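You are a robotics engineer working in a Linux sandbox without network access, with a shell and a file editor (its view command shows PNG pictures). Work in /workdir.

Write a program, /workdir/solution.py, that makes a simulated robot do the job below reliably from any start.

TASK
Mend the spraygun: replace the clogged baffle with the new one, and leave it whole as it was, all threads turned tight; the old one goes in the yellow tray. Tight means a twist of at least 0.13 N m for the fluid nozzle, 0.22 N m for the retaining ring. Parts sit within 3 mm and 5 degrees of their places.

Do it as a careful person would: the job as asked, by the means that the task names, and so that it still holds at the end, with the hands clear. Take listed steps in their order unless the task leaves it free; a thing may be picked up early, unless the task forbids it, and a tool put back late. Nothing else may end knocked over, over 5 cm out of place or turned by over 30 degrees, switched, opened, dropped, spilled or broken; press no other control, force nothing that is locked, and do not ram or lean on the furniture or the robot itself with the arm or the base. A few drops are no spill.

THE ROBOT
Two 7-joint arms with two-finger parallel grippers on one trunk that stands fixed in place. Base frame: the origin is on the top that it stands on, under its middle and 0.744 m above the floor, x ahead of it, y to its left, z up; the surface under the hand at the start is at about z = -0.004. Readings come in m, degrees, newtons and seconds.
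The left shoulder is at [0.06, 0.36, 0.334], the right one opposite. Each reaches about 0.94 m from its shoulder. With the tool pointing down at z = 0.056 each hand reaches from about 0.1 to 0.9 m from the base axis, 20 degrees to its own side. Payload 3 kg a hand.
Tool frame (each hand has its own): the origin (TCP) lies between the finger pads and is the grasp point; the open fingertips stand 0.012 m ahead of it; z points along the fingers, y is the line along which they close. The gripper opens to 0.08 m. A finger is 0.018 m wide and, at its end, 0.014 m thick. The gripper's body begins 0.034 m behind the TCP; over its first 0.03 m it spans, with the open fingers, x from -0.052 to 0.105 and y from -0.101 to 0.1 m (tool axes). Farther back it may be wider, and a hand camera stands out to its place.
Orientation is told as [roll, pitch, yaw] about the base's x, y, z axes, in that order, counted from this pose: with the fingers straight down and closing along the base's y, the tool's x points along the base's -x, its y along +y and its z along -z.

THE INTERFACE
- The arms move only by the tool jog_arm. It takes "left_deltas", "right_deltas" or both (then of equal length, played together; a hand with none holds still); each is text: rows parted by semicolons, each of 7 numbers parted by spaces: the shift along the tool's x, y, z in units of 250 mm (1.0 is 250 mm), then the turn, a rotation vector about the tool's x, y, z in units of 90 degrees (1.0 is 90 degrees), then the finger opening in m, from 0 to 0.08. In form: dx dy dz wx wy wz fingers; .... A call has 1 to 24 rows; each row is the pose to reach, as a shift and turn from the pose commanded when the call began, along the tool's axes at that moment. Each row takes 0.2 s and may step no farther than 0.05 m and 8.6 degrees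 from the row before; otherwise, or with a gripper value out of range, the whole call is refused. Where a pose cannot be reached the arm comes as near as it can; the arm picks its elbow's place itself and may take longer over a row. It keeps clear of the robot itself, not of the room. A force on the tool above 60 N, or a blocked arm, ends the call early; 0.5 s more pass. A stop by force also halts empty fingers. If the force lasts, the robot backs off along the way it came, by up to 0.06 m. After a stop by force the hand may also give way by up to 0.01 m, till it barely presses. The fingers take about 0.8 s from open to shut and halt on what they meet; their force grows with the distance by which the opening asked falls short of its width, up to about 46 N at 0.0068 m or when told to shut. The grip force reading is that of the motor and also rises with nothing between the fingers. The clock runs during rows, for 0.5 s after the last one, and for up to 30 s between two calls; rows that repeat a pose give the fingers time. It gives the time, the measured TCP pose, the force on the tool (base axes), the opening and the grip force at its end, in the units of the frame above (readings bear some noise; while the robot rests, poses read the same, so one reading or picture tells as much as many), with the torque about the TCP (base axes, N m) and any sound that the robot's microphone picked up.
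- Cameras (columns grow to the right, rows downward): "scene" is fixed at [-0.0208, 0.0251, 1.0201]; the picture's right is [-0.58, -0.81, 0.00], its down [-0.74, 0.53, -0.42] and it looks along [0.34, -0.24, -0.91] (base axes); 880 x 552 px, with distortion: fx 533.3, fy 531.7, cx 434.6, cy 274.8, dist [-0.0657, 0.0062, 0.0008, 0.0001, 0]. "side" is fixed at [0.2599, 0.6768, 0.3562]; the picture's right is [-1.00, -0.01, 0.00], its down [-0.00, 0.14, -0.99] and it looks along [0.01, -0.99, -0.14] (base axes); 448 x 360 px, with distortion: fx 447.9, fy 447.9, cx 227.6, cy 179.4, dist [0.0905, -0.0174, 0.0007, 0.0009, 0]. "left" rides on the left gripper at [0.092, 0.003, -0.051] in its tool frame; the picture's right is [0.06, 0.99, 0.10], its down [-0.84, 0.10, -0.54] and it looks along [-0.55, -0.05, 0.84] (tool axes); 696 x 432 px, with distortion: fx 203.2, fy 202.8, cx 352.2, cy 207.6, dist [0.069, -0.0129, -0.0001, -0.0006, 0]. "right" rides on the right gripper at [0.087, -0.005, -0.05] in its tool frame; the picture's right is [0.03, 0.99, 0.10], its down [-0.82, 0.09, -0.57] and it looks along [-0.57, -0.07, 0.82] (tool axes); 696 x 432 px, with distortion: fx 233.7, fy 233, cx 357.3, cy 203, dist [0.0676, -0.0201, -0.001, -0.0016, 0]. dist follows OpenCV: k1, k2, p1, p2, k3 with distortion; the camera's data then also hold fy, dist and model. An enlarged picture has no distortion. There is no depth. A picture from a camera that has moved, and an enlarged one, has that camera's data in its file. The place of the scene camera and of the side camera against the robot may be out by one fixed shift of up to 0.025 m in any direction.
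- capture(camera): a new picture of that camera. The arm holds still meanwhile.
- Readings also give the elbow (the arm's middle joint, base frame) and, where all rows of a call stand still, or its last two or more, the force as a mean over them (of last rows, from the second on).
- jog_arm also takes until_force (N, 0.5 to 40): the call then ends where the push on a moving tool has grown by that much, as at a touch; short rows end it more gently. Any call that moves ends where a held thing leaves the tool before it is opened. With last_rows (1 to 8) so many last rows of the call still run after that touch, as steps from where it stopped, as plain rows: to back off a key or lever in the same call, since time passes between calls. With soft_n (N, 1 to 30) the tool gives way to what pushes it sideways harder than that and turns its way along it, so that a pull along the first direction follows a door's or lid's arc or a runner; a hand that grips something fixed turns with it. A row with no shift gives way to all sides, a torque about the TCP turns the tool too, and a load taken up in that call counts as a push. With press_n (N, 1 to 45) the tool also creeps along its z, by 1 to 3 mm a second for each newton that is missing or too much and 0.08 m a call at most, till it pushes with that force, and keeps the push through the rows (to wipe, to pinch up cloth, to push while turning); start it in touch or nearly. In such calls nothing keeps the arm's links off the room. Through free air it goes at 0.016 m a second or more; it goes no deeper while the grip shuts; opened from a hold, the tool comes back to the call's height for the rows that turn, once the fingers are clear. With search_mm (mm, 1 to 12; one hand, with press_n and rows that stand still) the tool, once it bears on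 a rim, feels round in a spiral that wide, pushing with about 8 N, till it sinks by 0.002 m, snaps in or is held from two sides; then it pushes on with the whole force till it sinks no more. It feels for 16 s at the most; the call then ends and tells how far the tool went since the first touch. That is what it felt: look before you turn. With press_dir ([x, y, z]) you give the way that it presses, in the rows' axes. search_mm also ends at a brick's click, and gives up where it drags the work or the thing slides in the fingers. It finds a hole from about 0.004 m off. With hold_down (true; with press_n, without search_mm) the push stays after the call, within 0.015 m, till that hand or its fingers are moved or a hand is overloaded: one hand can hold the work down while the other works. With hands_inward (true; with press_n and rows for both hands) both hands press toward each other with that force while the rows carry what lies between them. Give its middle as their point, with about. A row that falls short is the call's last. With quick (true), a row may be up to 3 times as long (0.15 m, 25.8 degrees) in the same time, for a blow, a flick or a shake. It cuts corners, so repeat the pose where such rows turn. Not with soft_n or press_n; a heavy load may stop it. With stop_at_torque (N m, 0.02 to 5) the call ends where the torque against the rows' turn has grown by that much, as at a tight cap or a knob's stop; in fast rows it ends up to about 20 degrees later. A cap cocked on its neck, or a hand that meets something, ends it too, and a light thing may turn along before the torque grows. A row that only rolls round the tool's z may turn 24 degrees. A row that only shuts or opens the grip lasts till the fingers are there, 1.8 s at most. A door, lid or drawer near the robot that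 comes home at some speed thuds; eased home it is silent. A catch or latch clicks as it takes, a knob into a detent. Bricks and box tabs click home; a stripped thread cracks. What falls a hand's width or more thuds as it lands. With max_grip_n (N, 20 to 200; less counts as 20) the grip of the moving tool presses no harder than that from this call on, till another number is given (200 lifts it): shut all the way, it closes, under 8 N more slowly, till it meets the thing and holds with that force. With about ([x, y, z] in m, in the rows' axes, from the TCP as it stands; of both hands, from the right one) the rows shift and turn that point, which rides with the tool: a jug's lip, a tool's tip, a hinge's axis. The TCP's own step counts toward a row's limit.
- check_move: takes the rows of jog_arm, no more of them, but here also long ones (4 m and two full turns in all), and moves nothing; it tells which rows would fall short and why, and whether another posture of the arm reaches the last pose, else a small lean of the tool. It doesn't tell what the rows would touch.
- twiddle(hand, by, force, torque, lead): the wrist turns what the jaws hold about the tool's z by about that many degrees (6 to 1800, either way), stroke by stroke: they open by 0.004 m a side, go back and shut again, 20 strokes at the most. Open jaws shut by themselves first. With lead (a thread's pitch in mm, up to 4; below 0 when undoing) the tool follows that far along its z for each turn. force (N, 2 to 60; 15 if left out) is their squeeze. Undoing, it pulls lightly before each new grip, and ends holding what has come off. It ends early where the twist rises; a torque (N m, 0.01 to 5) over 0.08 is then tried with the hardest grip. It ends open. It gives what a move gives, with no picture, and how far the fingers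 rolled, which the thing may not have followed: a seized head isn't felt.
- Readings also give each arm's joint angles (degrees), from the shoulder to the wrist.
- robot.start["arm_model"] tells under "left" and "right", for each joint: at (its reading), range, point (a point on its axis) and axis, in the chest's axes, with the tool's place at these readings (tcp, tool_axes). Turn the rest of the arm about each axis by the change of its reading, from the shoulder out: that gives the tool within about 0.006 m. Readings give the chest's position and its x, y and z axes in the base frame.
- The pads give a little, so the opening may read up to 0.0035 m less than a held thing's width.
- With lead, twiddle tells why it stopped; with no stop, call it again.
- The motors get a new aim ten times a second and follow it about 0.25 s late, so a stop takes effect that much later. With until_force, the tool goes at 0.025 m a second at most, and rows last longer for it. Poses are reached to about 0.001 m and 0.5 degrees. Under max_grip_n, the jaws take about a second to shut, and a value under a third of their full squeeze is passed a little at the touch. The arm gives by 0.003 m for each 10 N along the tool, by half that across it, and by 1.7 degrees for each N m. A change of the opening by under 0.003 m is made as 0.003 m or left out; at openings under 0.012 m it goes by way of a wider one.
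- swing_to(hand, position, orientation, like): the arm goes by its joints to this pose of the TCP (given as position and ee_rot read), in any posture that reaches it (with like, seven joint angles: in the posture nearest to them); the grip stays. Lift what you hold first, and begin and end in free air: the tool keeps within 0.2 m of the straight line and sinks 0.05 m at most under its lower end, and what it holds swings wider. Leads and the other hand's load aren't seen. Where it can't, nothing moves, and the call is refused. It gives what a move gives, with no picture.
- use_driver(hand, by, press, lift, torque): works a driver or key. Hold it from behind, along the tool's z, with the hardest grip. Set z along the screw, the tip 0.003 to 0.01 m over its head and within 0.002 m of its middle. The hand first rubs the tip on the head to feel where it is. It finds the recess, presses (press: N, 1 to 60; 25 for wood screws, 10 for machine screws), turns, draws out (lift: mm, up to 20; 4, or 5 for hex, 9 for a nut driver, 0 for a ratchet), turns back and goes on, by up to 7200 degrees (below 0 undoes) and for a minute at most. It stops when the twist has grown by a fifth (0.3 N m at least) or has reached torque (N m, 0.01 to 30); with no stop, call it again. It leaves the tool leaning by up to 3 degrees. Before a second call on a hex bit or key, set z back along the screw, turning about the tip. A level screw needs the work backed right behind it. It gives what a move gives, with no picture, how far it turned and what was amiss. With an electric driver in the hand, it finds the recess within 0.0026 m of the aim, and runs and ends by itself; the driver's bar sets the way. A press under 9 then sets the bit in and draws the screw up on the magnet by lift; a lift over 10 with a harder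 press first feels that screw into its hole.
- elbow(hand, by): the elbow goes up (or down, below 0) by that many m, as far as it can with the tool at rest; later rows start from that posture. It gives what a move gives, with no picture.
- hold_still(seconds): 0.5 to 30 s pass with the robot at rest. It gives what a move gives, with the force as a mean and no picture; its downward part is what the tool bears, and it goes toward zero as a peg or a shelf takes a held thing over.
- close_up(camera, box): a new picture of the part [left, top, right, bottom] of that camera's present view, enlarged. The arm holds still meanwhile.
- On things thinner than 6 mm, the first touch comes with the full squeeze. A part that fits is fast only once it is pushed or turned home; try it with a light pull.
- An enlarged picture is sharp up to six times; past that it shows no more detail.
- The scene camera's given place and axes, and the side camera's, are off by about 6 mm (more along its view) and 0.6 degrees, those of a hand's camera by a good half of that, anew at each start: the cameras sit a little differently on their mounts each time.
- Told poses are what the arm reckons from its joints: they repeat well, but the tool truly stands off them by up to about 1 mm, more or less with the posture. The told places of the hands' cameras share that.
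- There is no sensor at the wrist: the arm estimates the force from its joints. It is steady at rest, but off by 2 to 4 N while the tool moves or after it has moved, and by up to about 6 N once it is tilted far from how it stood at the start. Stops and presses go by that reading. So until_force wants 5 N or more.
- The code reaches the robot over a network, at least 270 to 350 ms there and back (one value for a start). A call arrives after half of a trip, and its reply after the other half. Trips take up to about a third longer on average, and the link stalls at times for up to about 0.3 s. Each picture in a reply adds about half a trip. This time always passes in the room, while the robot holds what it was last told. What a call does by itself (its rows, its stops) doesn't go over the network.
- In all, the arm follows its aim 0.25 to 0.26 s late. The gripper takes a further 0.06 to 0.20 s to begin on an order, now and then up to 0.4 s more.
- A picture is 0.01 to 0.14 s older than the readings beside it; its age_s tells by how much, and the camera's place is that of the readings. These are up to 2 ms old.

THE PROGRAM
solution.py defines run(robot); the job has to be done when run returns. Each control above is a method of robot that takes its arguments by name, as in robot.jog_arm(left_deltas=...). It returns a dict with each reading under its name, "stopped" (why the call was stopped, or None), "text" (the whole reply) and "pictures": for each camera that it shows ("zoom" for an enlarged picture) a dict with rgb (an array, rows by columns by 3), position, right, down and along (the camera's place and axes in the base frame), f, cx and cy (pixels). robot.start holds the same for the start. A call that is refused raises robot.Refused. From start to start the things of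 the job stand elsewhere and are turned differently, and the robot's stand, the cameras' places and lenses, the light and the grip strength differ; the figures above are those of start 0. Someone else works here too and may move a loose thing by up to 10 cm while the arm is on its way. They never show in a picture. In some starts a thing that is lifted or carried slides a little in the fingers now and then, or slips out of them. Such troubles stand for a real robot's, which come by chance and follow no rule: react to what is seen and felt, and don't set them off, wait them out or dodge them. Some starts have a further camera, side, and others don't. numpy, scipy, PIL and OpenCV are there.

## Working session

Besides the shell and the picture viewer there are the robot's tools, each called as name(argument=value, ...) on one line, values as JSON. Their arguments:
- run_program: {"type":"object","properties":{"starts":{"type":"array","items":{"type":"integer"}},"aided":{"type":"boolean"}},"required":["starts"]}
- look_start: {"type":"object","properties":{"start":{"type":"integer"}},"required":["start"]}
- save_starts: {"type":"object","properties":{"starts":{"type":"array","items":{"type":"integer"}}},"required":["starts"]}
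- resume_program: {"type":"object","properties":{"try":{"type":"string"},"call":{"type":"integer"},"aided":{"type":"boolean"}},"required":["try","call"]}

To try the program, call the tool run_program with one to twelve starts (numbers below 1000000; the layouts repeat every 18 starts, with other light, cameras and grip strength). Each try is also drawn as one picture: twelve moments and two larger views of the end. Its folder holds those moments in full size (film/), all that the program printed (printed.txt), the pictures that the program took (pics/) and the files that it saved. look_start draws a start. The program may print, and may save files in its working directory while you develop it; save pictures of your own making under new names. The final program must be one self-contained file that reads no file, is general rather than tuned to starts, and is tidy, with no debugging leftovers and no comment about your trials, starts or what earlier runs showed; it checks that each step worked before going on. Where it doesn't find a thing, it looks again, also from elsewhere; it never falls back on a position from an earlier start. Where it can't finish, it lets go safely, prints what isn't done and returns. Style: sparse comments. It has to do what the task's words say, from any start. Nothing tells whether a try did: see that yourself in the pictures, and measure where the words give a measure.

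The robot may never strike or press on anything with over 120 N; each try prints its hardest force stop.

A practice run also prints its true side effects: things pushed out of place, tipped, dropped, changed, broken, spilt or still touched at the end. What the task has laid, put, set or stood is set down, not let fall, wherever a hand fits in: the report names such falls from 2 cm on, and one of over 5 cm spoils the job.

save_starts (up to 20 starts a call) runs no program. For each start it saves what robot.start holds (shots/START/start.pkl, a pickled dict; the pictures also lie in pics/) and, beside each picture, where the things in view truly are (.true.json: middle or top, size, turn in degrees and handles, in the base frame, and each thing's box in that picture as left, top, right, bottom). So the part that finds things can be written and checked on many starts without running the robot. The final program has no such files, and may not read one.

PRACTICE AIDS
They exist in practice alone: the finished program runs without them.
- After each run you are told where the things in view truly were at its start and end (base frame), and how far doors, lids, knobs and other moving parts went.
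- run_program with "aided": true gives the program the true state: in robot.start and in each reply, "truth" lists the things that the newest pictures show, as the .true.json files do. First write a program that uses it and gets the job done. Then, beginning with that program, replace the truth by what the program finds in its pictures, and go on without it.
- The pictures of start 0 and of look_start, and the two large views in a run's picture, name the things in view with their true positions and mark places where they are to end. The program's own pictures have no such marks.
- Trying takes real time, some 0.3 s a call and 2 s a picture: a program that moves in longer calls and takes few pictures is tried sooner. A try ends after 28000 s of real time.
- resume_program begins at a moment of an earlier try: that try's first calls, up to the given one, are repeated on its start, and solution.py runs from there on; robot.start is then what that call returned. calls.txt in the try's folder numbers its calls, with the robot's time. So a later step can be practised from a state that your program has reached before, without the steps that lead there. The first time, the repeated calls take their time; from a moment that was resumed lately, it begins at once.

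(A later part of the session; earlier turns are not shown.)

```bash
cd /workdir && ls dev dev/src && wc -l dev/src/*.py
```

```text
dev:
__pycache__
build.py
cal1.py
cal2.py
calls.py
checks.py
collect1.py
collect2.py
collect3.py
debug.py
ed.py
ikfit.py
lib.py
logger.py
mk.sh
mock.py
mont.py
pr.sh
rd.py
replay.py
selffit.py
shapefit.py
showspot.py
sol.py
src
src_v1
src_v2
src_v3
t_drop.py
t_grasp.py
t_hand.py
t_survey.py
truths.pkl
tw.py
tw2.py
yaw.py

dev/src:
a_geometry.py
b_shapes.py
c_fitting.py
d_arm.py
e_bench.py
f_hands.py
g_job.py
   161 dev/src/a_geometry.py
   228 dev/src/b_shapes.py
   134 dev/src/c_fitting.py
   417 dev/src/d_arm.py
   235 dev/src/e_bench.py
   238 dev/src/f_hands.py
   696 dev/src/g_job.py
  2109 total
```

```bash
cd /workdir && cat dev/src/g_job.py
```

```text
# ---------------------------------------------------------------- looking

FAINT, SEEN, SURE = 0.27, 0.34, 0.52


class Eyes:
    def __init__(self, robot, bench, hands):
        self.bench, self.hands = bench, hands
        self.cameras = [Camera(robot, "scene")] + [arm.camera for arm in hands.arms]
        self.spots = self.first_views = None

    def survey(self, lookout=None):
        """A picture from each camera, with the empty hands at a lookout if one is given."""
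        for arm in sorted(self.hands.arms, key=lambda arm: arm is not self.hands.working):
            if lookout and not arm.load:
                self.hands.send(arm, lookout)
                arm.open()
        return [self.capture(camera) for camera in self.cameras]

    def capture(self, camera):
        return camera.capture().without([solid for arm in self.hands.arms for solid in arm.solids()])

    def take_stock(self):
        """Finds the gun and the things round it, and trues the cameras up on the gun's head."""
        bench, hands = self.bench, self.hands
        hands.rise()
        table = plan_grid((0.27, 0), 0.18, 0.3, bench.table)
        for camera, view in zip(self.cameras, self.survey(LOOKOUTS[0])):
            colours = view.without(MAST + PEDESTALS).sample(table).reshape(-1, 3)
            camera.grey = np.median(colours[colours.min(1) > 0], axis=0)
        pads = [arm.camera.sight_pads() for arm in hands.arms]
        views = self.find_head()
        bench.find_gun(bench.head.body, views)
        bench.find_easel(views)
        heads = {arm: self.measure_head(arm, sightings) for arm, sightings in zip(hands.arms, pads)}
        heads = {arm: head for arm, head in heads.items() if head}
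        if not heads:
            raise Trouble("no hand got a close look at the gun's head")
        first, last = list(heads.values())[0], list(heads.values())[-1]
        bench.scale = (first.scale + last.scale) / 2
        bench.head.body = Body(first.shape, (first.origin + last.origin) / 2,
                               turn(UP * (first.yaw + wrap(last.yaw - first.yaw, 180) / 2)), bench.scale)
        bench.table = bench.head.body.origin[2] - NECK_HEIGHT * bench.scale
        for arm, head in heads.items():
            arm.gun = Body(NECK_SHAPE, head.origin, scale=bench.scale)
        for part in (bench.old, bench.nozzle, bench.cap, bench.ring):
            part.body = bench.seat(part, bench.head.body)
        self.survey(LOOKOUTS[0])
        self.align_scene()
        views = self.survey()
        bench.find_gun(bench.head.body, views)
        bench.find_easel(views)
        bench.find_tins(views[1:])
        bench.find_tray(views)
        hands.choose_postures()
        self.spots, self.first_views = bench.free_spots(views), views
        places = bench.likely_places(bench.block, views)
        blocks = self.sightings(bench.block, [place for place in places if level_gap(place[1], bench.gun.origin) < 0.35][:4])
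        bench.block.body = blocks[0] if blocks else None

    def align_scene(self):
        head, scene = self.bench.head, self.cameras[0]
        view = scene.close_up(head.body.middle, 0.085)
        seen = view and spot(view, [head.body], head.colour, 0.055, view.axes[:, 2], 0, (0, 0, 0))
        if seen and seen.support > SEEN:
            scene.correction[:3] += scene.told().axes.T @ (head.body.origin - seen.body.origin)

    def sight_head(self, camera, point, within):
        """The head stands the higher over the table, the bigger the gun is."""
        bench, view = self.bench, camera.close_up(point, 0.04 + within)
        if view is None:
            return None
        ray, guesses = unit(point - view.origin), []
        for scale in (1.05, 0.9, 0.95, 1.0, 1.1, 1.15):
            body = Body(bench.head.shape, UP * (bench.table + NECK_HEIGHT * scale), scale=scale)
            middle = point + ray * (body.middle[2] - point[2]) / ray[2]
            guesses += bench.head.spun(body.moved(middle - body.middle))
        seen = spot(view, guesses, bench.head.colour, within, UP, 0.004, (0, 0, 0))
        return seen if seen.support > SEEN else None

    def find_head(self):
        for lookout in LOOKOUTS:
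            places = self.bench.head_places(self.survey(lookout))[:6]
            for _, point, i in sorted(places, key=lambda place: 0.2 * (place[2] == 0) - place[0]):
                seen = self.sight_head(self.cameras[i], point, 0.025)
                if seen:
                    self.bench.head.body, self.bench.scale = seen.body, seen.body.scale
                    self.align_scene()
                    return self.survey()
        raise Trouble("the spray gun was not found")

    def measure_head(self, arm, pads):
        """Views the head from three sides, and solves for its place and size and the camera's error."""
        hands, camera, head = self.hands, arm.camera, self.bench.head.body
        sightings = []
        for height, sides in ((0.13, (-50, 0, 50)), (0.07, (-100, -70, -40)), (0.07, (0, 20, -20)), (0.07, (100, 70, 40))):
            poses = [make_pose(head.middle + UP * height, arm.chain.easy_yaw(head.middle) + side) for side in sides]
            if not any(hands.ranked(arm, [[pose]], arm.width, (), head.middle) and hands.travel(arm, [pose])
                       for pose in poses):
                return None
            seen = self.sight_head(camera, head.middle, 0.2 * height)
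            if seen:
                head = seen.body
                sightings.append((seen.edges, seen.edges.view, camera.told().axes))
        if len(sightings) < 3:
            return None

        def scene(x):
            body = head.moved(x[6:9], UP * x[9], x[10])
            return [(edges, camera.nudged(view, axes, x), *(pad or [body])) for edges, view, axes, *pad in sightings + pads]

        x = refine(scene, [0.002] * 3 + [0.4] * 3 + [0.005] * 3 + [5, 0.04], blurs=(8, 6, 4, 3, 2, 2, 1.4, 1, 1, 0.8))
        head = scene(x)[0][2]
        if min(edges.support(head) for edges, _, _ in sightings) < SEEN:
            return None
        camera.correction += x[:6]
        return head

    def screens(self, part):
        bench = self.bench
        return ([bench.gun] + [other.body for other in bench.parts if other.body and other is not part]
                + bench.block_solids() * (part is not bench.block))

    def sight_loose(self, camera, part, point, within):
        view, screens = camera.close_up(point, part.shape.radius * MM + 0.014 + within), self.screens(part)
        if view is None:
            return Sighting(0.0, None, None)
        flat = spot(view, self.bench.lies(part, point), part.colour, within, UP, 0.3 * MM, (1, 1, 8), screens)
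        propped = polish(view, flat.body, part.colour, UP, 0.003, (8, 8, 8), screens)
        return propped if propped.support > max(flat.support, SEEN) + 0.08 else flat

    def sight_on_gun(self, arm, part):
        seat = self.bench.seat(part, arm.gun)
        view = arm.camera.close_up(seat.middle + UP * 0.004, seat.reach + 0.012)
        guesses = part.spun(seat) + [seat.moved(UP * 0.006, 20 * heading(side)) for side in range(0, 360, 45)]
        guesses += [seat.moved(UP * part.thread.length * MM)] if part.thread else []
        return spot(view, guesses, part.colour, 0.014, unit((view.origin - seat.origin) * [1, 1, 0]), 0.15 * MM,
                    (4, 4, 10), self.screens(part))

    def look_at(self, part, arm=None, within=0.014):
        """Looks from near whether a part is about where it was last seen, and just how it lies."""
        bench, hands = self.bench, self.hands
        arm = hands.peer_at(part.body.middle, bench.stacked(part), [arm] if arm else hands.arms)
        if arm is None:
            return False
        if bench.on_gun(part.body):
            seen = self.sight_on_gun(arm, part)
        else:
            seen = self.sight_loose(arm.camera, part, part.body.middle, within)
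        if seen.support < FAINT or seen.support < SEEN and np.linalg.norm(seen.body.middle - part.body.middle) > 0.003:
            return False
        part.seen_as(seen.body)
        return True

    def look_in_hand(self, arm):
        """Sees how the load sits in the fingers, between which it can only slide and pitch."""
        part = arm.load
        view = arm.camera.in_tool_frame(arm.camera.close_up(arm.carried(part.hold).middle, part.hold.reach + 0.01))
        ray, fingers = unit(part.hold.middle - view.origin), finger_solids(arm.width)
        guesses = [part.hold.moved(ray * depth * MM, Y_AXIS * pitch)
                   for depth in (0, -4, 4) for pitch in (0, -8, 8, -16, 16, -28, 28)]
        slid = spot(view, guesses, part.colour, 0.01, ray, 0.002, (1, 8, 3), fingers).body
        slid = polish(view, squared_up(slid), part.colour, Y_AXIS, 0.5 * MM, (0.3, 4, 1), fingers)
        kept = polish(view, part.hold, part.colour, X_AXIS, 0.1 * MM, (0.3, 1, 1), fingers)
        seen = slid if slid.support > kept.support + 0.06 else kept
        if seen.support > 0.8 * SEEN:
            part.hold = seen.body

    def sightings(self, part, places):
        """The bodies that the cameras make out at likely places, the surest first."""
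        found = []
        for _, point, i in places:
            seen = self.sight_loose(self.cameras[i], part, point, 0.026)
            if seen.support > FAINT:
                found.append(seen)
                if seen.support > SURE:
                    break
        return [seen.body for seen in sorted(found, key=lambda seen: -seen.support)]

    def locate(self, part):
        """Looks for a part where it should be, or under where it fell, and then all over."""
        bench, last = self.bench, part.body
        guesses = [(last, 0.014)] * bool(last)
        if part.fallen:
            guesses = [(bench.seat(part), 0.014)] * int(level_gap(last.middle, bench.gun.origin) < 0.03)
            last = last.moved(UP * (bench.floor(last.middle)[2] - last.bottom))
            guesses, part.fallen = guesses + [(last, 0.04)], False
        for part.body, within in guesses:
            if self.look_at(part, within=within):
                return
        tried = bench.likely_places(part, self.first_views)[:20] if last else []
        for lookout in [None] * bool(last) + LOOKOUTS:
            views = self.survey(lookout)
            if lookout:
                bench.find_tray(views)
            places = sorted(bench.likely_places(part, views), key=lambda place: -place[0] * 0.6 ** sum(
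                level_gap(place[1], point) < 0.015 for _, point, _ in tried))[:8 if lookout else 3]
            for part.body in self.sightings(part, places)[:2]:
                if self.look_at(part, within=0.02):
                    return
            tried, part.body = tried + places * bool(lookout), last
        raise Trouble(f"the {part.name} was not found")

    def find_tray(self):
        if not any(self.bench.find_tray(self.survey(lookout)) for lookout in LOOKOUTS):
            raise Trouble("the yellow tray was not found")


# ---------------------------------------------------------------- places for a part

class Place:
    """Somewhere to put a part: it may be set down at these leans, and goes in by depth."""

    leans, depth, slack = (0, -12, 12, -24, 24), 0.0, 0.004

    def __init__(self, eyes, part, cost=0):
        self.eyes, self.bench, self.part, self.cost = eyes, eyes.bench, part, cost

    def neighbours(self):
        return []

    def yaws(self, hold, tilt):
        return YAWS

    def pose(self, hold, point, yaw, tilt):
        axes = tool_axes(make_pose(point, yaw, tilt))
        lift = self.part.shape.radius * hold.scale * MM * np.hypot(*(axes @ hold.axes[:, 2])[:2])
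        return make_pose(point + UP * lift - axes @ hold.on_axis(self.part.foot), yaw, tilt)

    def way(self, pose):
        return way_to(pose, 0.016, 0.05)

    def ways(self, arm, hold):
        tilts = [wrap(upright_tilt(hold) + lean) for lean in self.leans]
        tilts = [tilt for tilt in tilts if abs(tilt) < 88 and abs(tilt) <= abs(tilts[0]) + 0.1]
        return [(point, [self.way(self.pose(hold, point, yaw, tilt)) for tilt in tilts for yaw in self.yaws(hold, tilt)])
                for point in self.points(arm)]

    def expected(self, held):
        """How the part will stand once it is let go."""
        foot = held.on_axis(self.part.foot)
        foot[2] -= self.part.shape.radius * held.scale * MM * np.sin(np.radians(held.lean))
        axes = turn(unit(np.cross(held.axes[:, 2], UP)) * held.lean) @ held.axes
        return Body(held.shape, foot - UP * self.part.foot * held.scale * MM, axes, held.scale)


class OnTable(Place):
    def points(self, arm):
        bench, spots = self.bench, self.eyes.spots
        tall = bench.gun_solids() + bench.easel + MAST + PEDESTALS
        cost = np.linalg.norm((spots - bench.gun.origin)[:, :2], axis=1)
        for solids, height, wanted in ((tall, 0.05, 0.13), (bench.solids([self.part]) + FOOTPLATES, 0.005, 0.075)):
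            cost += 8 * np.maximum(wanted - np.min([solid.distance(spots + UP * height) for solid in solids], axis=0), 0)
        cost += 5 * np.maximum(np.abs(np.linalg.norm((spots - arm.chain.points[0])[:, :2], axis=1) - 0.5) - 0.15, 0)
        cost += 5 * np.maximum(0.14 - spots[:, 0], 0) + [bench.in_tray(spot) for spot in spots]
        first = spots[cost.argmin()]
        return [first, spots[(cost + (np.linalg.norm(spots - first, axis=1) < 0.05)).argmin()]]

    def confirm(self, arm, point):
        view = self.eyes.capture(arm.camera)
        tones = view.tones(plan_grid(point, 0.022, 0.022, point[2]))
        if (tones[..., 1] > 0.3).mean() > 0.15 or tones[..., 2].std() > 0.2 * tones[..., 2].mean():
            self.eyes.spots = self.eyes.spots[np.linalg.norm(self.eyes.spots - point, axis=1) > 0.05]

    def holds(self, body):
        return not self.bench.on_gun(body)


class Elsewhere(OnTable):
    def __init__(self, eyes, part):
        super().__init__(eyes, part)
        self.origin = part.body.origin

    def holds(self, body):
        return level_gap(body.origin, self.origin) > 0.03


class OnItsSide(OnTable):
    leans = (90, -90, 75, -75, 105, -105)

    def ways(self, arm, hold):
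        self.leans = sorted(self.leans, key=lambda lean: (abs(lean) != 90, abs(wrap(upright_tilt(hold) + lean))))
        return super().ways(arm, hold)

    def expected(self, held):
        return held


class InTray(Place):
    def points(self, arm):
        if self.bench.tray is None:
            self.eyes.find_tray()
        tray = self.bench.tray
        return [self.bench.floor(tray.centre + tray.axes[:, 0] * shift) for shift in (0, -0.025, 0.025)]

    def confirm(self, arm, point):
        bench, tray = self.bench, self.bench.tray
        seen = bench.find_tray([self.eyes.capture(arm.camera)], point)
        if not seen or level_gap(bench.tray.centre, tray.centre) > 0.02:
            self.eyes.find_tray()
        else:
            bench.tray = tray

    def holds(self, body):
        return self.bench.in_tray(body.middle, 0.008) and body.bottom < self.bench.table + 0.012
< truncated lines 306-393 >
...lf.bench.on_gun(body):
            return OnGun(self.eyes, part).way(make_pose(pad - PAD_MIDDLE * axes[:, 2], yaw, tilt))
        lowest = PAD_HALF * np.abs(axes[2]).sum()
        pad[2] = max(pad[2], self.bench.floor(pad)[2] + lowest + 0.0022)
        pad -= short * unit(axes[:, 2].round(6) * [1, 1, 0])
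        return way_to(make_pose(pad - PAD_MIDDLE * axes[:, 2], yaw, tilt), 0.016, 0.05)

    def grasps(self, part, tilts):
        """The grips on a part, the cheapest first. Where room is short, the most hopeful ones are varied finely."""
        body, hands = part.body, self.hands
        lying = 15 < body.lean < 165
        yaws = [bearing(body.axes[:, 2]) + side for side in (0, 180)] if lying else YAWS
        arms = [arm for arm in hands.arms if arm.gun or not self.bench.on_gun(body)]

        def rated(arm, angles, short=0.0, **options):
            ways = [self.grasp(part, yaw, tilt, short) for yaw, tilt in angles]
            ways = hands.ranked(arm, ways, self.opening(part), self.bench.stacked(part), body.middle, **options)
            return [Grasp(cost + hands.switching(arm) + short / MM * 6, arm, way, short) for cost, way in ways]

        grasps = [grasp for arm in arms for grasp in rated(arm, grid(yaws, tilts))]
        if all(grasp.cost > EASY for grasp in grasps):
            changes = grid([-5, 0, 5] if not lying else [0], [-5, -2.5, 0, 3] if len(tilts) > 1 else [0])
            for arm in arms:
                hopeful = rated(arm, grid(yaws, tilts), each=4, least=-0.012)[:8]
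                angles = [grasp.way[0][3:] + change for grasp in hopeful for change in changes]
                grasps += rated(arm, angles) + rated(arm, angles, 0.004)
        return sorted(grasps, key=lambda grasp: grasp.cost)

    def setting(self, arm, hold, place):
        """The cheapest way to set a held part down at a place."""
        best = Setting(np.inf, None, place, None)
        skip = [place.part] + place.neighbours()
        for rank, (point, ways) in enumerate(place.ways(arm, hold)):
            for cost, way in self.hands.ranked(arm, ways, self.opening(place.part), skip, point, 1):
                cost += place.cost + 15 * rank + 4 * abs(wrap(way[0][4] - upright_tilt(hold), 90))
                if cost < best.cost:
                    best = Setting(cost, way, place, point)
        return best

    def plan(self, part, places, tilts):
        """The cheapest grip from which a part can be set down at one of the places, with that way and the hold."""
        best, lowest, known = None, np.inf, {}
        for grasp in self.grasps(part, tilts):
            hold = hold_at(part.body, grasp.way[-1][:3], tool_axes(grasp.way[-1]))
            if not places:
                return grasp, None, hold
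            for place in places:
                key = grasp.arm, place, round(upright_tilt(hold) / 4), round(place.yaws(hold, 0)[0])
                if grasp.cost + place.cost < lowest:
                    known[key] = known.get(key) or self.setting(grasp.arm, hold, place)
                    if grasp.cost + known[key].cost < lowest:
                        lowest, best = grasp.cost + known[key].cost, (grasp, known[key].way, hold)
        return best

    def reach_for(self, part, places, tilts):
        for _ in range(8):
            plan = self.plan(part, places, tilts)
            if plan is None:
                break
            grasp, onward, hold = plan
            grasp.arm.open(min(grasp.arm.opening, self.opening(part)))
            if self.hands.travel(grasp.arm, grasp.way, onward, part, hold):
                return grasp
        raise Trouble(f"no way was found to take the {part.name}")

    def carry(self, arm, places):
        for _ in range(8):
            best = Setting(np.inf, None, None, None)
            for place in places:
                if place.cost < best.cost:
                    best = min(best, self.setting(arm, arm.load.hold, place), key=lambda setting: setting.cost)
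            if best.way is None:
                break
            if self.hands.travel(arm, best.way):
                return best
        raise Trouble(f"no way was found to set the {arm.load.name} down")

    def close_in(self, part, places, tilts=TILTS):
        """Brings open fingers round a part, with a last look from just above it."""
        _, arm, way, short = self.reach_for(part, places, tilts)
        before = part.body
        if self.hands.sees(arm, arm.pose, before.middle, self.bench.solids(self.bench.stacked(part))):
            if not self.eyes.look_at(part, arm) or np.linalg.norm(part.body.middle - before.middle) > 0.008:
                raise Trouble(f"the {part.name} has been moved")
        if part.thread and OnGun(self.eyes, part).holds(part.body):
            part.body = Body(part.shape, [*arm.gun.origin[:2], part.body.origin[2]], scale=self.bench.scale)
        way = self.grasp(part, *way[-1][3:], short)
        arm.open(self.opening(part))
        arm.move(way[0], stride=0.01)
        if not (arm.ease_to(way[1], 0.005) and arm.ease_to(way[2], 0.004)):
            self.hands.failures.append((arm, way[2]))
            raise Trouble(f"the fingers met something on their way to the {part.name}")
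        arm.settle(way[2])
        return arm, way

    def recentre(self, arm, part, pose):
        """Gives the wrist room again for the strokes of a twiddle."""
        arm.open(self.opening(part))
        arm.move(at_height(pose, arm.point[2]), stride=0.004)

    def unscrew(self, arm, part, pose):
        for _ in range(10):
            rolled, stopped = arm.twiddle(by=-1800, force=60, lead=-part.thread.pitch)
            if "come off" in stopped:
                return
            if arm.point[2] > pose[2] + (part.thread.length + 4) * MM:
                break
            if rolled < 500:
                self.recentre(arm, part, pose)
        raise Trouble(f"the {part.name} did not come off its thread")

    def pick(self, part, places):
        threaded = part.thread and OnGun(self.eyes, part).holds(part.body)
        arm, way = self.close_in(part, places, (0,) if threaded else TILTS)
        hold = hold_at(part.body, arm.point, arm.axes)
        if threaded:
            self.unscrew(arm, part, way[2])
        elif abs(arm.shut(part.grip) - part.width * self.bench.scale * MM) > 0.004:
            raise Trouble(f"the fingers did not close on the {part.name}")
        arm.load, part.hold, part.body = part, hold, None
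        start = arm.pose
        arm.move(shifted(start, way[1][:3] - way[2][:3]), shifted(start, way[0][:3] - way[2][:3]), stride=0.006)

    def lower(self, arm, place, pose):
        """Lowers the load till it bears on something; tells whether that is as deep as it should go."""
        entry = shifted(pose, UP * (place.depth + 0.004))
        if not arm.ease_to(entry, 0.005):
            return False
        arm.settle(entry)
        for _ in range(3):
            touched = arm.feel(shifted(pose, -UP * (place.slack + 0.004)), 0.0015 + place.depth / 40)
            if arm.point[2] < pose[2] + place.slack:
                return touched
            arm.move(at_height(pose, arm.point[2] + 0.002))
        if place.depth:
            arm.stand(8, press_n=9, search_mm=3)
        return arm.point[2] < pose[2] + place.slack

    def put(self, arm, places):
        part = arm.load
        self.eyes.look_in_hand(arm)
        _, way, place, point = self.carry(arm, places)
        place.confirm(arm, point)
        near = [other for other in place.points(arm) if level_gap(other, point) < 0.012]
        if not near:
            raise Trouble(f"the place for the {part.name} has changed")
        lean = way[0][4] - upright_tilt(part.hold)
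        self.eyes.look_in_hand(arm)
        tilt = wrap(upright_tilt(part.hold) + lean)
        if abs(tilt - way[0][4]) > 8:
            raise Trouble(f"the {part.name} has turned in the fingers")
        yaw = way[0][3] + min((wrap(yaw - way[0][3]) for yaw in place.yaws(part.hold, tilt)), key=abs)
        way = place.way(place.pose(part.hold, near[0], yaw, tilt))
        arm.move(way[0], stride=0.01)
        if not (arm.ease_to(way[1], 0.005) and self.lower(arm, place, way[2])):
            self.hands.failures.append((arm, way[2]))
            arm.move(at_height(arm.pose, max(way[1][2], arm.point[2])), way[0], stride=0.006)
            raise Trouble(f"the {part.name} did not go into its place")
        part.body = place.expected(arm.carried(part.hold))
        place.cost *= 2.5
        arm.open(self.opening(part))
        arm.move(way[1], way[0], stride=0.012)

    def bring(self, part, *places):
        """Takes a part to one of the places, by way of others if need be, till it is seen there."""
        hands, stopovers, tries = self.hands, self.stopovers(part), 0
        for attempts_left in range(self.ATTEMPTS, -1, -1):
            try:
                if not hands.working.load:
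                    self.eyes.locate(part)
                    if any(place.holds(part.body) for place in places):
                        return
                    if not attempts_left:
                        break
                    tries = 0
                    self.pick(part, [*places, *stopovers])
                tries += 1
                self.put(hands.working, [*places, *stopovers] if tries % 3 else stopovers)
            except self.troubles as trouble:
                self.recover(trouble)
        raise Trouble(f"the {part.name} could not be brought to its place")

    def stopovers(self, part):
        """Places from which a part can be taken anew, with a better grip."""
        bench, eyes = self.bench, self.eyes
        rests = [InRest(eyes, rest, 300) for rest in (bench.block, bench.old)]
        return ((rests if part is bench.nozzle else [OnTable(eyes, part, 200)])
                + [OnGun(eyes, part, 300), OnItsSide(eyes, part, 600)])

    def recover(self, trouble):
        print(f"{trouble}; trying again")
        try:
            self.hands.back_off()
        except self.troubles as further:
            print(further)

    def tighten(self, part):
        """Screws a part down till it takes the twist twice over, and is seen on its seat."""
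        arm, way = self.close_in(part, [], (0,))
        thread, seat = part.thread, self.bench.seat(part, arm.gun)
        home, stops = arm.point[2] + seat.origin[2] - part.body.origin[2], 0
        for _ in range(9):
            turns = 0 if stops else (arm.point[2] - home) / MM / thread.pitch
            if turns > 0:
                order = dict(by=min(round(360 * turns) + 120, 900), force=25, lead=thread.pitch)
            else:
                order = dict(by=60 if stops else 240, force=45, lead=0.2)
            rolled, stopped = arm.twiddle(torque=thread.torque, **order)
            stops = stops * (rolled < 30) + ("torque" in stopped)
            if stops == 2:
                break
            if "no room" in stopped:
                self.recentre(arm, part, way[2])
        arm.open(self.opening(part))
        arm.move(at_height(arm.pose, way[0][2]), stride=0.012)
        part.body = seat
        if not (self.eyes.look_at(part, arm) and part.body.origin[2] < seat.origin[2] + 1.0 * MM):
            raise Trouble(f"the {part.name} did not screw down to its seat")
        if not stops:
            print(f"the {part.name} is seated and as tight as the fingers can turn it")

    def cap_is_square(self):
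        cap = self.bench.cap
        if not self.eyes.look_at(cap):
            raise Trouble("the air cap is not seen under the ring")
        return abs(self.bench.cap_turn(cap.body)) < 3

    def square_cap(self):
        """The ring can drag the air cap round; its horns have to point as they did."""
        cap = self.bench.cap
        for _ in range(3):
            if self.cap_is_square():
                return
            arm, way = self.close_in(cap, [], (0,))
            arm.shut(cap.grip)
            arm.move(make_pose(way[2][:3], way[2][3] - self.bench.cap_turn(cap.body)))
            arm.open(self.opening(cap))
            arm.move(at_height(arm.pose, way[0][2]), stride=0.012)

    def fit(self, part):
        for _ in range(3):
            self.bring(part, OnGun(self.eyes, part))
            try:
                if part is self.bench.ring:
                    self.square_cap()
                if part.thread:
                    self.tighten(part)
                if part is not self.bench.ring or self.cap_is_square():
                    return
            except self.troubles as trouble:
                self.recover(trouble)
        raise Trouble(f"the {part.name} does not sit as it should")

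    def take_nozzle_out(self):
        """The nozzle waits in its rest or, where no hand gets at that, in the new baffle."""
        bench, eyes = self.bench, self.eyes
        rests = [InRest(eyes, bench.block), InRest(eyes, bench.new, 150)]
        if not self.plan(bench.nozzle, rests, (0,)):
            self.bring(bench.new, Elsewhere(eyes, bench.new))
        self.bring(bench.nozzle, *rests)

    def fit_baffle(self):
        bench = self.bench
        if bench.new in bench.stacked(bench.nozzle):
            self.bring(bench.nozzle, InRest(self.eyes, bench.old))
        self.fit(bench.new)

    def steps(self):
        bench, eyes = self.bench, self.eyes
        return [("find the gun", eyes.take_stock),
                ("find the new baffle", lambda: eyes.locate(bench.new)),
                ("take the retaining ring off", lambda: self.bring(bench.ring, OnTable(eyes, bench.ring))),
                ("take the air cap off", lambda: self.bring(bench.cap, OnTable(eyes, bench.cap))),
                ("take the fluid nozzle out", self.take_nozzle_out),
                ("put the clogged baffle in the tray", lambda: self.bring(bench.old, InTray(eyes, bench.old))),
                ("fit the new baffle", self.fit_baffle),
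                ("fit and tighten the fluid nozzle", lambda: self.fit(bench.nozzle)),
                ("fit the air cap", lambda: self.fit(bench.cap)),
                ("fit and tighten the retaining ring", lambda: self.fit(bench.ring)),
                ("see that the clogged baffle is in the tray", lambda: self.bring(bench.old, InTray(eyes, bench.old)))]

    def leave(self):
        """Sets down what is still held, and takes the hands clear."""
        for _ in range(4):
            try:
                arm = self.hands.working
                if arm.load:
                    self.put(arm, self.stopovers(arm.load))
                return self.hands.send(arm, ASIDE)
            except self.troubles as trouble:
                self.recover(trouble)


def run(robot):
    job = Job(robot)
    steps = job.steps()
    try:
        while steps:
            steps[0][1]()
            print(f"done: {steps.pop(0)[0]}")
    except job.troubles as trouble:
        print(f"stopped: {trouble}")
        print("not done: " + "; ".join(name for name, _ in steps))
    job.leave()
```

```bash
cd /workdir && cat dev/src/f_hands.py
```

```text
# ---------------------------------------------------------------- moving among the things

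LOOKOUTS = [(0.40, 0.40, 0.45, -100, 12), (0.42, 0.24, 0.43, -150, 10), (0.32, 0.26, 0.43, -35, 15)]
ASIDE, READY = (0.30, 0.66, 0.46, 6, 0), (0.38, 0.06, 0.44, -88, 0)
HIGH = 0.42
YAWS = range(0, 360, 15)
TILTS = (0, -10, 10, -18, 20, -26, 30, 40, 48)
AMPLE, SCANT = 0.02, 0.003
EASY, HOPELESS = 90, 600


def way_to(pose, rise, back):
    """From a hover along the fingers, then straight down to the pose."""
    above = shifted(pose, UP * rise)
    return [shifted(above, -back * tool_axes(pose)[:, 2]), above, pose]


def gaps(clouds, solids):
    """How near each cloud of points comes to any of the solids."""
    middles = clouds.mean(1)
    reach = np.linalg.norm(clouds[0] - middles[0], axis=1).max() + AMPLE
    least = np.full(len(clouds), AMPLE)
    for solid in solids:
        near = (solid.distance(middles) < reach) & (least > -AMPLE)
        if near.any():
            least[near] = np.minimum(least[near], solid.distance(clouds[near]).min(1))
    return least


def crowding(room):
    return 120 * max(0, 1 - room / AMPLE) ** 2


class Hands:
    """Both arms; one works while the other stands aside."""

    def __init__(self, robot, bench):
        readings = dict(robot.start)
        self.bench = bench
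        self.arms = [Arm(robot, side, readings) for side in ("left", "right")]
        self.working = self.arms[0]
        self.failures = []
        self.random = np.random.default_rng(0)
        self.ready = {arm: arm.chain.upright(arm.mirrored(READY)).q for arm in self.arms}
        self.frame = {arm: PEDESTALS + KEPT_CLEAR + [
            Solid.rod(*ends, radius + 0.012)
            for ends, radius in zip(other.chain.upright(other.mirrored(ASIDE)).links, Chain.RADII)]
            for arm, other in (self.arms, self.arms[::-1])}

    def room(self, arm, poses, opening, solids, hold=None):
        """The hand's clearance at each pose; the fingers need much less of it."""
        points, axes = np.array(poses)[:, None, :3], np.array([tool_axes(pose).T for pose in poses])
        solids, hand = solids + MAST + self.frame[arm], points + HAND_SKIN @ axes
        least = [2 * (hand[..., 2].min(1) - self.bench.table), gaps(hand, solids),
                 3 * gaps(points + finger_skin(opening) @ axes, solids)]
        if hold:
            least.append(gaps(points + hold.world(hold.shape.skin[::4]) @ axes, solids))
        return np.min(least, axis=0)

    def slack(self, arm, postures, solids):
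        """The arm's clearance in each posture; there is none where it misses its pose."""
        links = np.array([posture.links for posture in postures])
        balls = np.linspace(links[:, 2:, 0], links[:, 2:, 1], 4, axis=2)
        shoulder = np.linalg.norm(balls[..., None, :] - links[:, None, None, 0], axis=-1).min(-1) - 0.085
        apart = np.min([shoulder, balls[..., 2] - self.bench.table]
                       + [solid.distance(balls) for solid in solids + MAST + self.frame[arm]], axis=0)
        return np.minimum((apart.min(2) - Chain.RADII[2:]).min(1), [-posture.miss or 1 for posture in postures])

    def sees(self, arm, pose, point, solids):
        ahead = (point - pose[:3]) @ tool_axes(pose)
        if not (0.035 < ahead[2] < 0.21 and np.hypot(*ahead[:2]) < 0.8 * ahead[2]):
            return False
        eye = arm.camera.told_at(pose[:3], tool_axes(pose)).origin
        return gaps(point + np.outer(np.linspace(0.15, 1, 25), eye - point)[None], solids + MAST)[0] > 0.006

    def doubt(self, arm, pose):
        """What it costs to be near a pose that has let the arm down before."""
        offsets = [(pose - failed) / [0.03, 0.03, 0.05, 40, 20] for other, failed in self.failures if other is arm]
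        return sum(20 * np.exp(-offset[:3] @ offset[:3]) + 60 * np.exp(-offset @ offset) for offset in offsets)

    def ranked(self, arm, ways, opening, skip, target, each=3, least=SCANT):
        """(cost, way) of the best few ways for each tilt that have the least room asked, the cheapest first."""
        ways = [[make_pose(pose[:3], *arm.unwound(way[-1])[3:]) for pose in way] for way in ways]
        if not ways:
            return []
        solids, kept = self.bench.solids(skip), []
        rooms = self.room(arm, np.vstack(ways), opening, solids).reshape(len(ways), -1).min(1)
        rated = [(way[0][4] ** 2 / 20 + ((way[0][3] - arm.chain.easy_yaw(way[-1])) / 40) ** 2 + crowding(room)
                  + 50 * (not self.sees(arm, way[0], target, solids)) + self.doubt(arm, way[-1]), way)
                 for room, way in zip(rooms, ways) if room > least]
        for cost, way in sorted(rated, key=lambda item: item[0]):
            if cost < HOPELESS and sum(abs(other[0][4] - way[0][4]) < 2 and total < cost + 20
                                       for total, other in kept) < each:
                postures = self.from_ready(arm, self.ready[arm], way)
                slack, spare = self.slack(arm, postures, solids).min(), min(posture.spare for posture in postures)
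                if slack > least:
                    kept.append((cost + crowding(slack) + max(0, 7 - spare) ** 2, way))
        kept.sort(key=lambda item: item[0])
        return [(cost, way) for i, (cost, way) in enumerate(kept)
                if sum(abs(other[0][4] - way[0][4]) < 2 for _, other in kept[:i]) < each]

    def lack(self, arm, q, start, route, way, opening, solids, hold):
        """How much clearance a route lacks, and the joint angles at its end."""
        poses = np.array([start] + arm.steps([start, *route], 0.022, 12))
        covered = np.r_[0, np.cumsum(np.linalg.norm(np.diff(poses[:, :3], axis=0), axis=1))]
        postures = arm.chain.trace(q, [*poses, *way[1:]])
        slack = self.slack(arm, postures, solids)
        lack = 5 * max(0, -slack[-len(way):].min())
        for room in (self.room(arm, poses, opening, solids, hold), slack[:len(poses)]):
            ramps = np.minimum(room[0] + 0.04 * covered, max(room[-1], SCANT) + 0.04 * (covered[-1] - covered))
            lack += np.maximum(np.minimum(ramps, AMPLE) - SCANT - room, 0).sum()
        return lack, postures[len(poses) - 1].q

    def routes(self, arm, q, start, way, opening, load=None, hold=None):
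        """Clear routes to the start of a way, each with the joint angles there.

        Routes that go up, across and down are tried first; then the least bad one is varied.
        """
        solids, goal = self.bench.solids([load]), way[0]
        low = max(start[2], goal[2])
        plain = [np.array([at_height(pose, z) for pose in (start, (start + goal) / 2, goal)] + [goal])
                 for z in [low] + [z for z in (0.13, 0.24, 0.3, 0.37) if z > low + 0.02]]
        plain.append(np.linspace(start, goal, 5)[1:])
        best, least = None, np.inf
        for _ in range(120):
            if plain:
                route = plain.pop(0)
            else:
                route = best.copy()
                change = self.random.normal(0, self.random.uniform(0.3, 1.5), 5) * [0.05, 0.05, 0.05, 25, 8]
                route[:3] += np.outer(self.random.uniform(-0.5, 1, 3).clip(0), change)
                route[:3, 2] = np.minimum(route[:3, 2], max(low, HIGH))
            lack, end = self.lack(arm, q, start, route, way, opening, solids, hold)
            if not lack:
                yield list(route), end
            elif lack < least or best is None:
                best, least = route, lack
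            if best is None and not plain:
                return

    def go(self, arm, way, onward=None, part=None, hold=None):
        """Goes to the start of a way if the robot can follow it, and can then carry the part along the way onward.

        Gives the way that cannot be followed, if any.
        """
        failing = way
        routes = self.routes(arm, arm.joints, arm.pose, way, arm.width, arm.load, arm.load and arm.load.hold)
        for route, q in islice(routes, 2):
            if arm.can_follow(route + way[1:]):
                failing = onward
                if not onward or any(arm.can_follow(route + more + onward[1:]) for more, _ in
                                     islice(self.routes(arm, q, way[0], onward, part.width * MM, part, hold), 2)):
                    return arm.move(*route, stride=0.025 if arm.load else 0.04)
        return failing

    def travel(self, arm, way, *onward):
        """Tells whether the arm got there; if need be, it starts anew from its ready posture."""
        self.use(arm)
        failing = self.go(arm, way, *onward)
        if failing and arm.point[2] < HIGH:
            self.send(arm, READY)
            failing = self.go(arm, way, *onward)
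        if failing:
            self.failures.append((arm, failing[-1]))
        return not failing

    def send(self, arm, left_pose):
        """Takes an arm to a high pose given for the left one, or to its mirror image."""
        pose = arm.mirrored(left_pose)
        if arm.point[2] < HIGH and all(self.go(arm, [arm.mirrored(READY)]) for _ in range(4)):
            raise Trouble(f"the {arm.side} arm found no way up")
        q = self.ready[arm] if left_pose is READY else arm.chain.upright(pose).q
        return np.abs(arm.joints - q).max() < 8 or arm.swing(pose, q)

    def from_ready(self, arm, q, way):
        return arm.chain.trace(q, arm.steps([arm.mirrored(READY), way[0]], 0.07, 35) + way)[-len(way):]

    def choose_postures(self):
        """Swivels each ready posture so that the arm has room at the gun's head, even if it drifts."""
        swivels, head = np.arange(-90, 91, 30), self.bench.head.body.middle
        for arm in self.arms:
            way = way_to(make_pose(head, arm.chain.easy_yaw(head)), 0.03, 0.03)
            options = [arm.chain.upright(arm.mirrored(READY), swivel).q for swivel in swivels]
            slacks = [self.slack(arm, self.from_ready(arm, q, way), self.bench.solids()).min() for q in options]
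            worth = np.minimum(ndimage.minimum_filter(slacks, 3), 0.03) - 1e-4 * np.abs(swivels)
            self.ready[arm] = options[worth.argmax()]

    def use(self, arm):
        other = self.arms[arm is self.arms[0]]
        if arm is not self.working or other.point[2] > HIGH:
            self.send(other, ASIDE)
        self.working = arm
        if arm.point[2] > HIGH:
            self.send(arm, READY)

    def switching(self, arm):
        return 35 * (arm is not self.working and self.working.point[2] < HIGH)

    def rise(self):
        for arm in self.arms:
            if arm.point[2] < HIGH + 0.01:
                arm.move(at_height(arm.pose, HIGH + 0.02))

    def viewpoint(self, point, solids, arms):
        options = [(np.inf, None, None)]
        for back in (0.07, 0.13, 0.19):
            for arm in sorted(arms, key=lambda other: other is not self.working):
                extra = 300 * (back - 0.07) + self.switching(arm)
                if all(option[0] > extra for option in options):
                    ways = [way_to(make_pose(point, yaw, tilt), 0, back)[:1] for yaw in YAWS for tilt in (0, -20, 25)]
                    ways = [way for way in ways if self.sees(arm, way[0], point, solids)]
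                    options += [(cost + extra, arm, way) for cost, way in self.ranked(arm, ways, arm.width, (), point, 1)]
        return min(options, key=lambda option: option[0])[1:]

    def peer_at(self, point, skip, arms):
        """Brings the camera of one of the arms to where it sees a point from near; gives that arm."""
        solids = self.bench.solids(skip)
        for arm in arms:
            if self.sees(arm, arm.pose, point, solids):
                return arm
        for _ in range(5):
            arm, way = self.viewpoint(point, solids, arms)
            if arm is None or self.travel(arm, way):
                return arm
        return None

    def back_off(self):
        """After trouble: frees the working hand from whatever it is at."""
        arm = self.working
        if not arm.load:
            arm.open(max(arm.width + 0.012, 0.03))
        solids, hold = self.bench.solids([arm.load]), arm.load and arm.load.hold
        ends = [arm.pose] + [shifted(arm.pose, 0.06 * way) for way in (UP, -arm.axes[:, 2])]
        rooms = self.room(arm, ends, arm.width, solids, hold)
        if rooms[0] < AMPLE or arm.point[2] < 0.05:
            arm.follow([ends[1 + rooms[1:].argmax()]], 0.008)
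```

```bash
cd /workdir && sed -n 300,398p dev/src/g_job.py
```

```text
            self.eyes.find_tray()
        else:
            bench.tray = tray

    def holds(self, body):
        return self.bench.in_tray(body.middle, 0.008) and body.bottom < self.bench.table + 0.012


class InRest(Place):
    """The nozzle stands with its stem in the hole of another thing."""

    leans, depth, slack = (0, -8, 8, -16, 16), 0.01, 0.003

    def __init__(self, eyes, rest, cost=0):
        super().__init__(eyes, eyes.bench.nozzle, cost)
        self.rest = rest

    def neighbours(self):
        return [self.rest]

    def points(self, arm):
        body = self.rest.body
        return [body.on_axis(body.shape.high)] if body and body.lean < 10 and not self.bench.on_gun(body) else []

    def confirm(self, arm, point):
        if not self.eyes.look_at(self.rest, arm):
            self.rest.body = None

    def holds(self, body):
        bench = self.bench
        return not bench.on_gun(body) and (self.rest is bench.new or bench.new not in bench.stacked(self.part))


class OnGun(Place):
    leans, slack = (0,), 0.0018

    def __init__(self, eyes, part, cost=0):
        super().__init__(eyes, part, cost)
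        self.start = (part.thread.length if part.thread else 0) * self.bench.scale * MM
        top = max([NECK_SHAPE.high] + [other.seat + other.shape.high for other in self.neighbours() if other is not part])
        self.depth = (top - part.seat) * self.bench.scale * MM - self.start

    def neighbours(self):
        return self.bench.fitted()

    def points(self, arm):
        return [self.bench.seat(self.part, arm.gun).on_axis(self.part.foot) + UP * self.start] if arm.gun else []

    def yaws(self, hold, tilt):
        if self.part is not self.bench.cap:
            return YAWS
        yaw = self.bench.head.body.yaw - bearing(tool_axes(make_pose(UP, 0, tilt)) @ hold.axes[:, 0])
        return [yaw]

    def way(self, pose):
        return way_to(pose, max(self.depth + 0.02, 0.05), 0.015)

    def confirm(self, arm, point):
        pass

    def holds(self, body):
        off = body.origin - self.bench.seat(self.part, self.eyes.hands.working.gun).origin
        turned = abs(self.bench.cap_turn(body)) * (self.part is self.bench.cap)
        return np.hypot(*off[:2]) < 0.0025 and -0.002 < off[2] < self.start + 0.002 and body.lean < 6 and turned < 3


# ---------------------------------------------------------------- the job

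CAP_OVER_RING = 13.0
Grasp = namedtuple("Grasp", "cost arm way short")
Setting = namedtuple("Setting", "cost way place point")


class Job:
    ATTEMPTS = 9

    def __init__(self, robot):
        self.troubles = (Trouble, robot.Refused)
        self.bench = Bench()
        self.hands = Hands(robot, self.bench)
        self.eyes = Eyes(robot, self.bench, self.hands)

    def opening(self, part):
        return part.width * self.bench.scale * MM + 0.013

    def grasp(self, part, yaw, tilt, short=0.0):
        """The way in to a grip on a part; a leaning hand may stop short of its middle."""
        body, axes = part.body, tool_axes(make_pose(UP, yaw, tilt))
        slant = np.arccos(np.clip(axes[:, 2] @ body.axes[:, 2], -1, 1))
        tip = CAP_OVER_RING if part is self.bench.cap and self.bench.ring in self.bench.fitted() else part.tip
        pad = body.on_axis(tip) + body.axes[:, 2] * PAD_HALF * (1 + 0.25 * abs(np.sin(2 * slant)))
        if body.lean > 50 and part is not self.bench.nozzle:
            pad = body.on_axis(min(6 if body.lean > 135 else 14, part.shape.high / 2))
        if self.bench.on_gun(body):
            return OnGun(self.eyes, part).way(make_pose(pad - PAD_MIDDLE * axes[:, 2], yaw, tilt))
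        lowest = PAD_HALF * np.abs(axes[2]).sum()
        pad[2] = max(pad[2], self.bench.floor(pad)[2] + lowest + 0.0022)
        pad -= short * unit(axes[:, 2].round(6) * [1, 1, 0])
        return way_to(make_pose(pad - PAD_MIDDLE * axes[:, 2], yaw, tilt), 0.016, 0.05)
```

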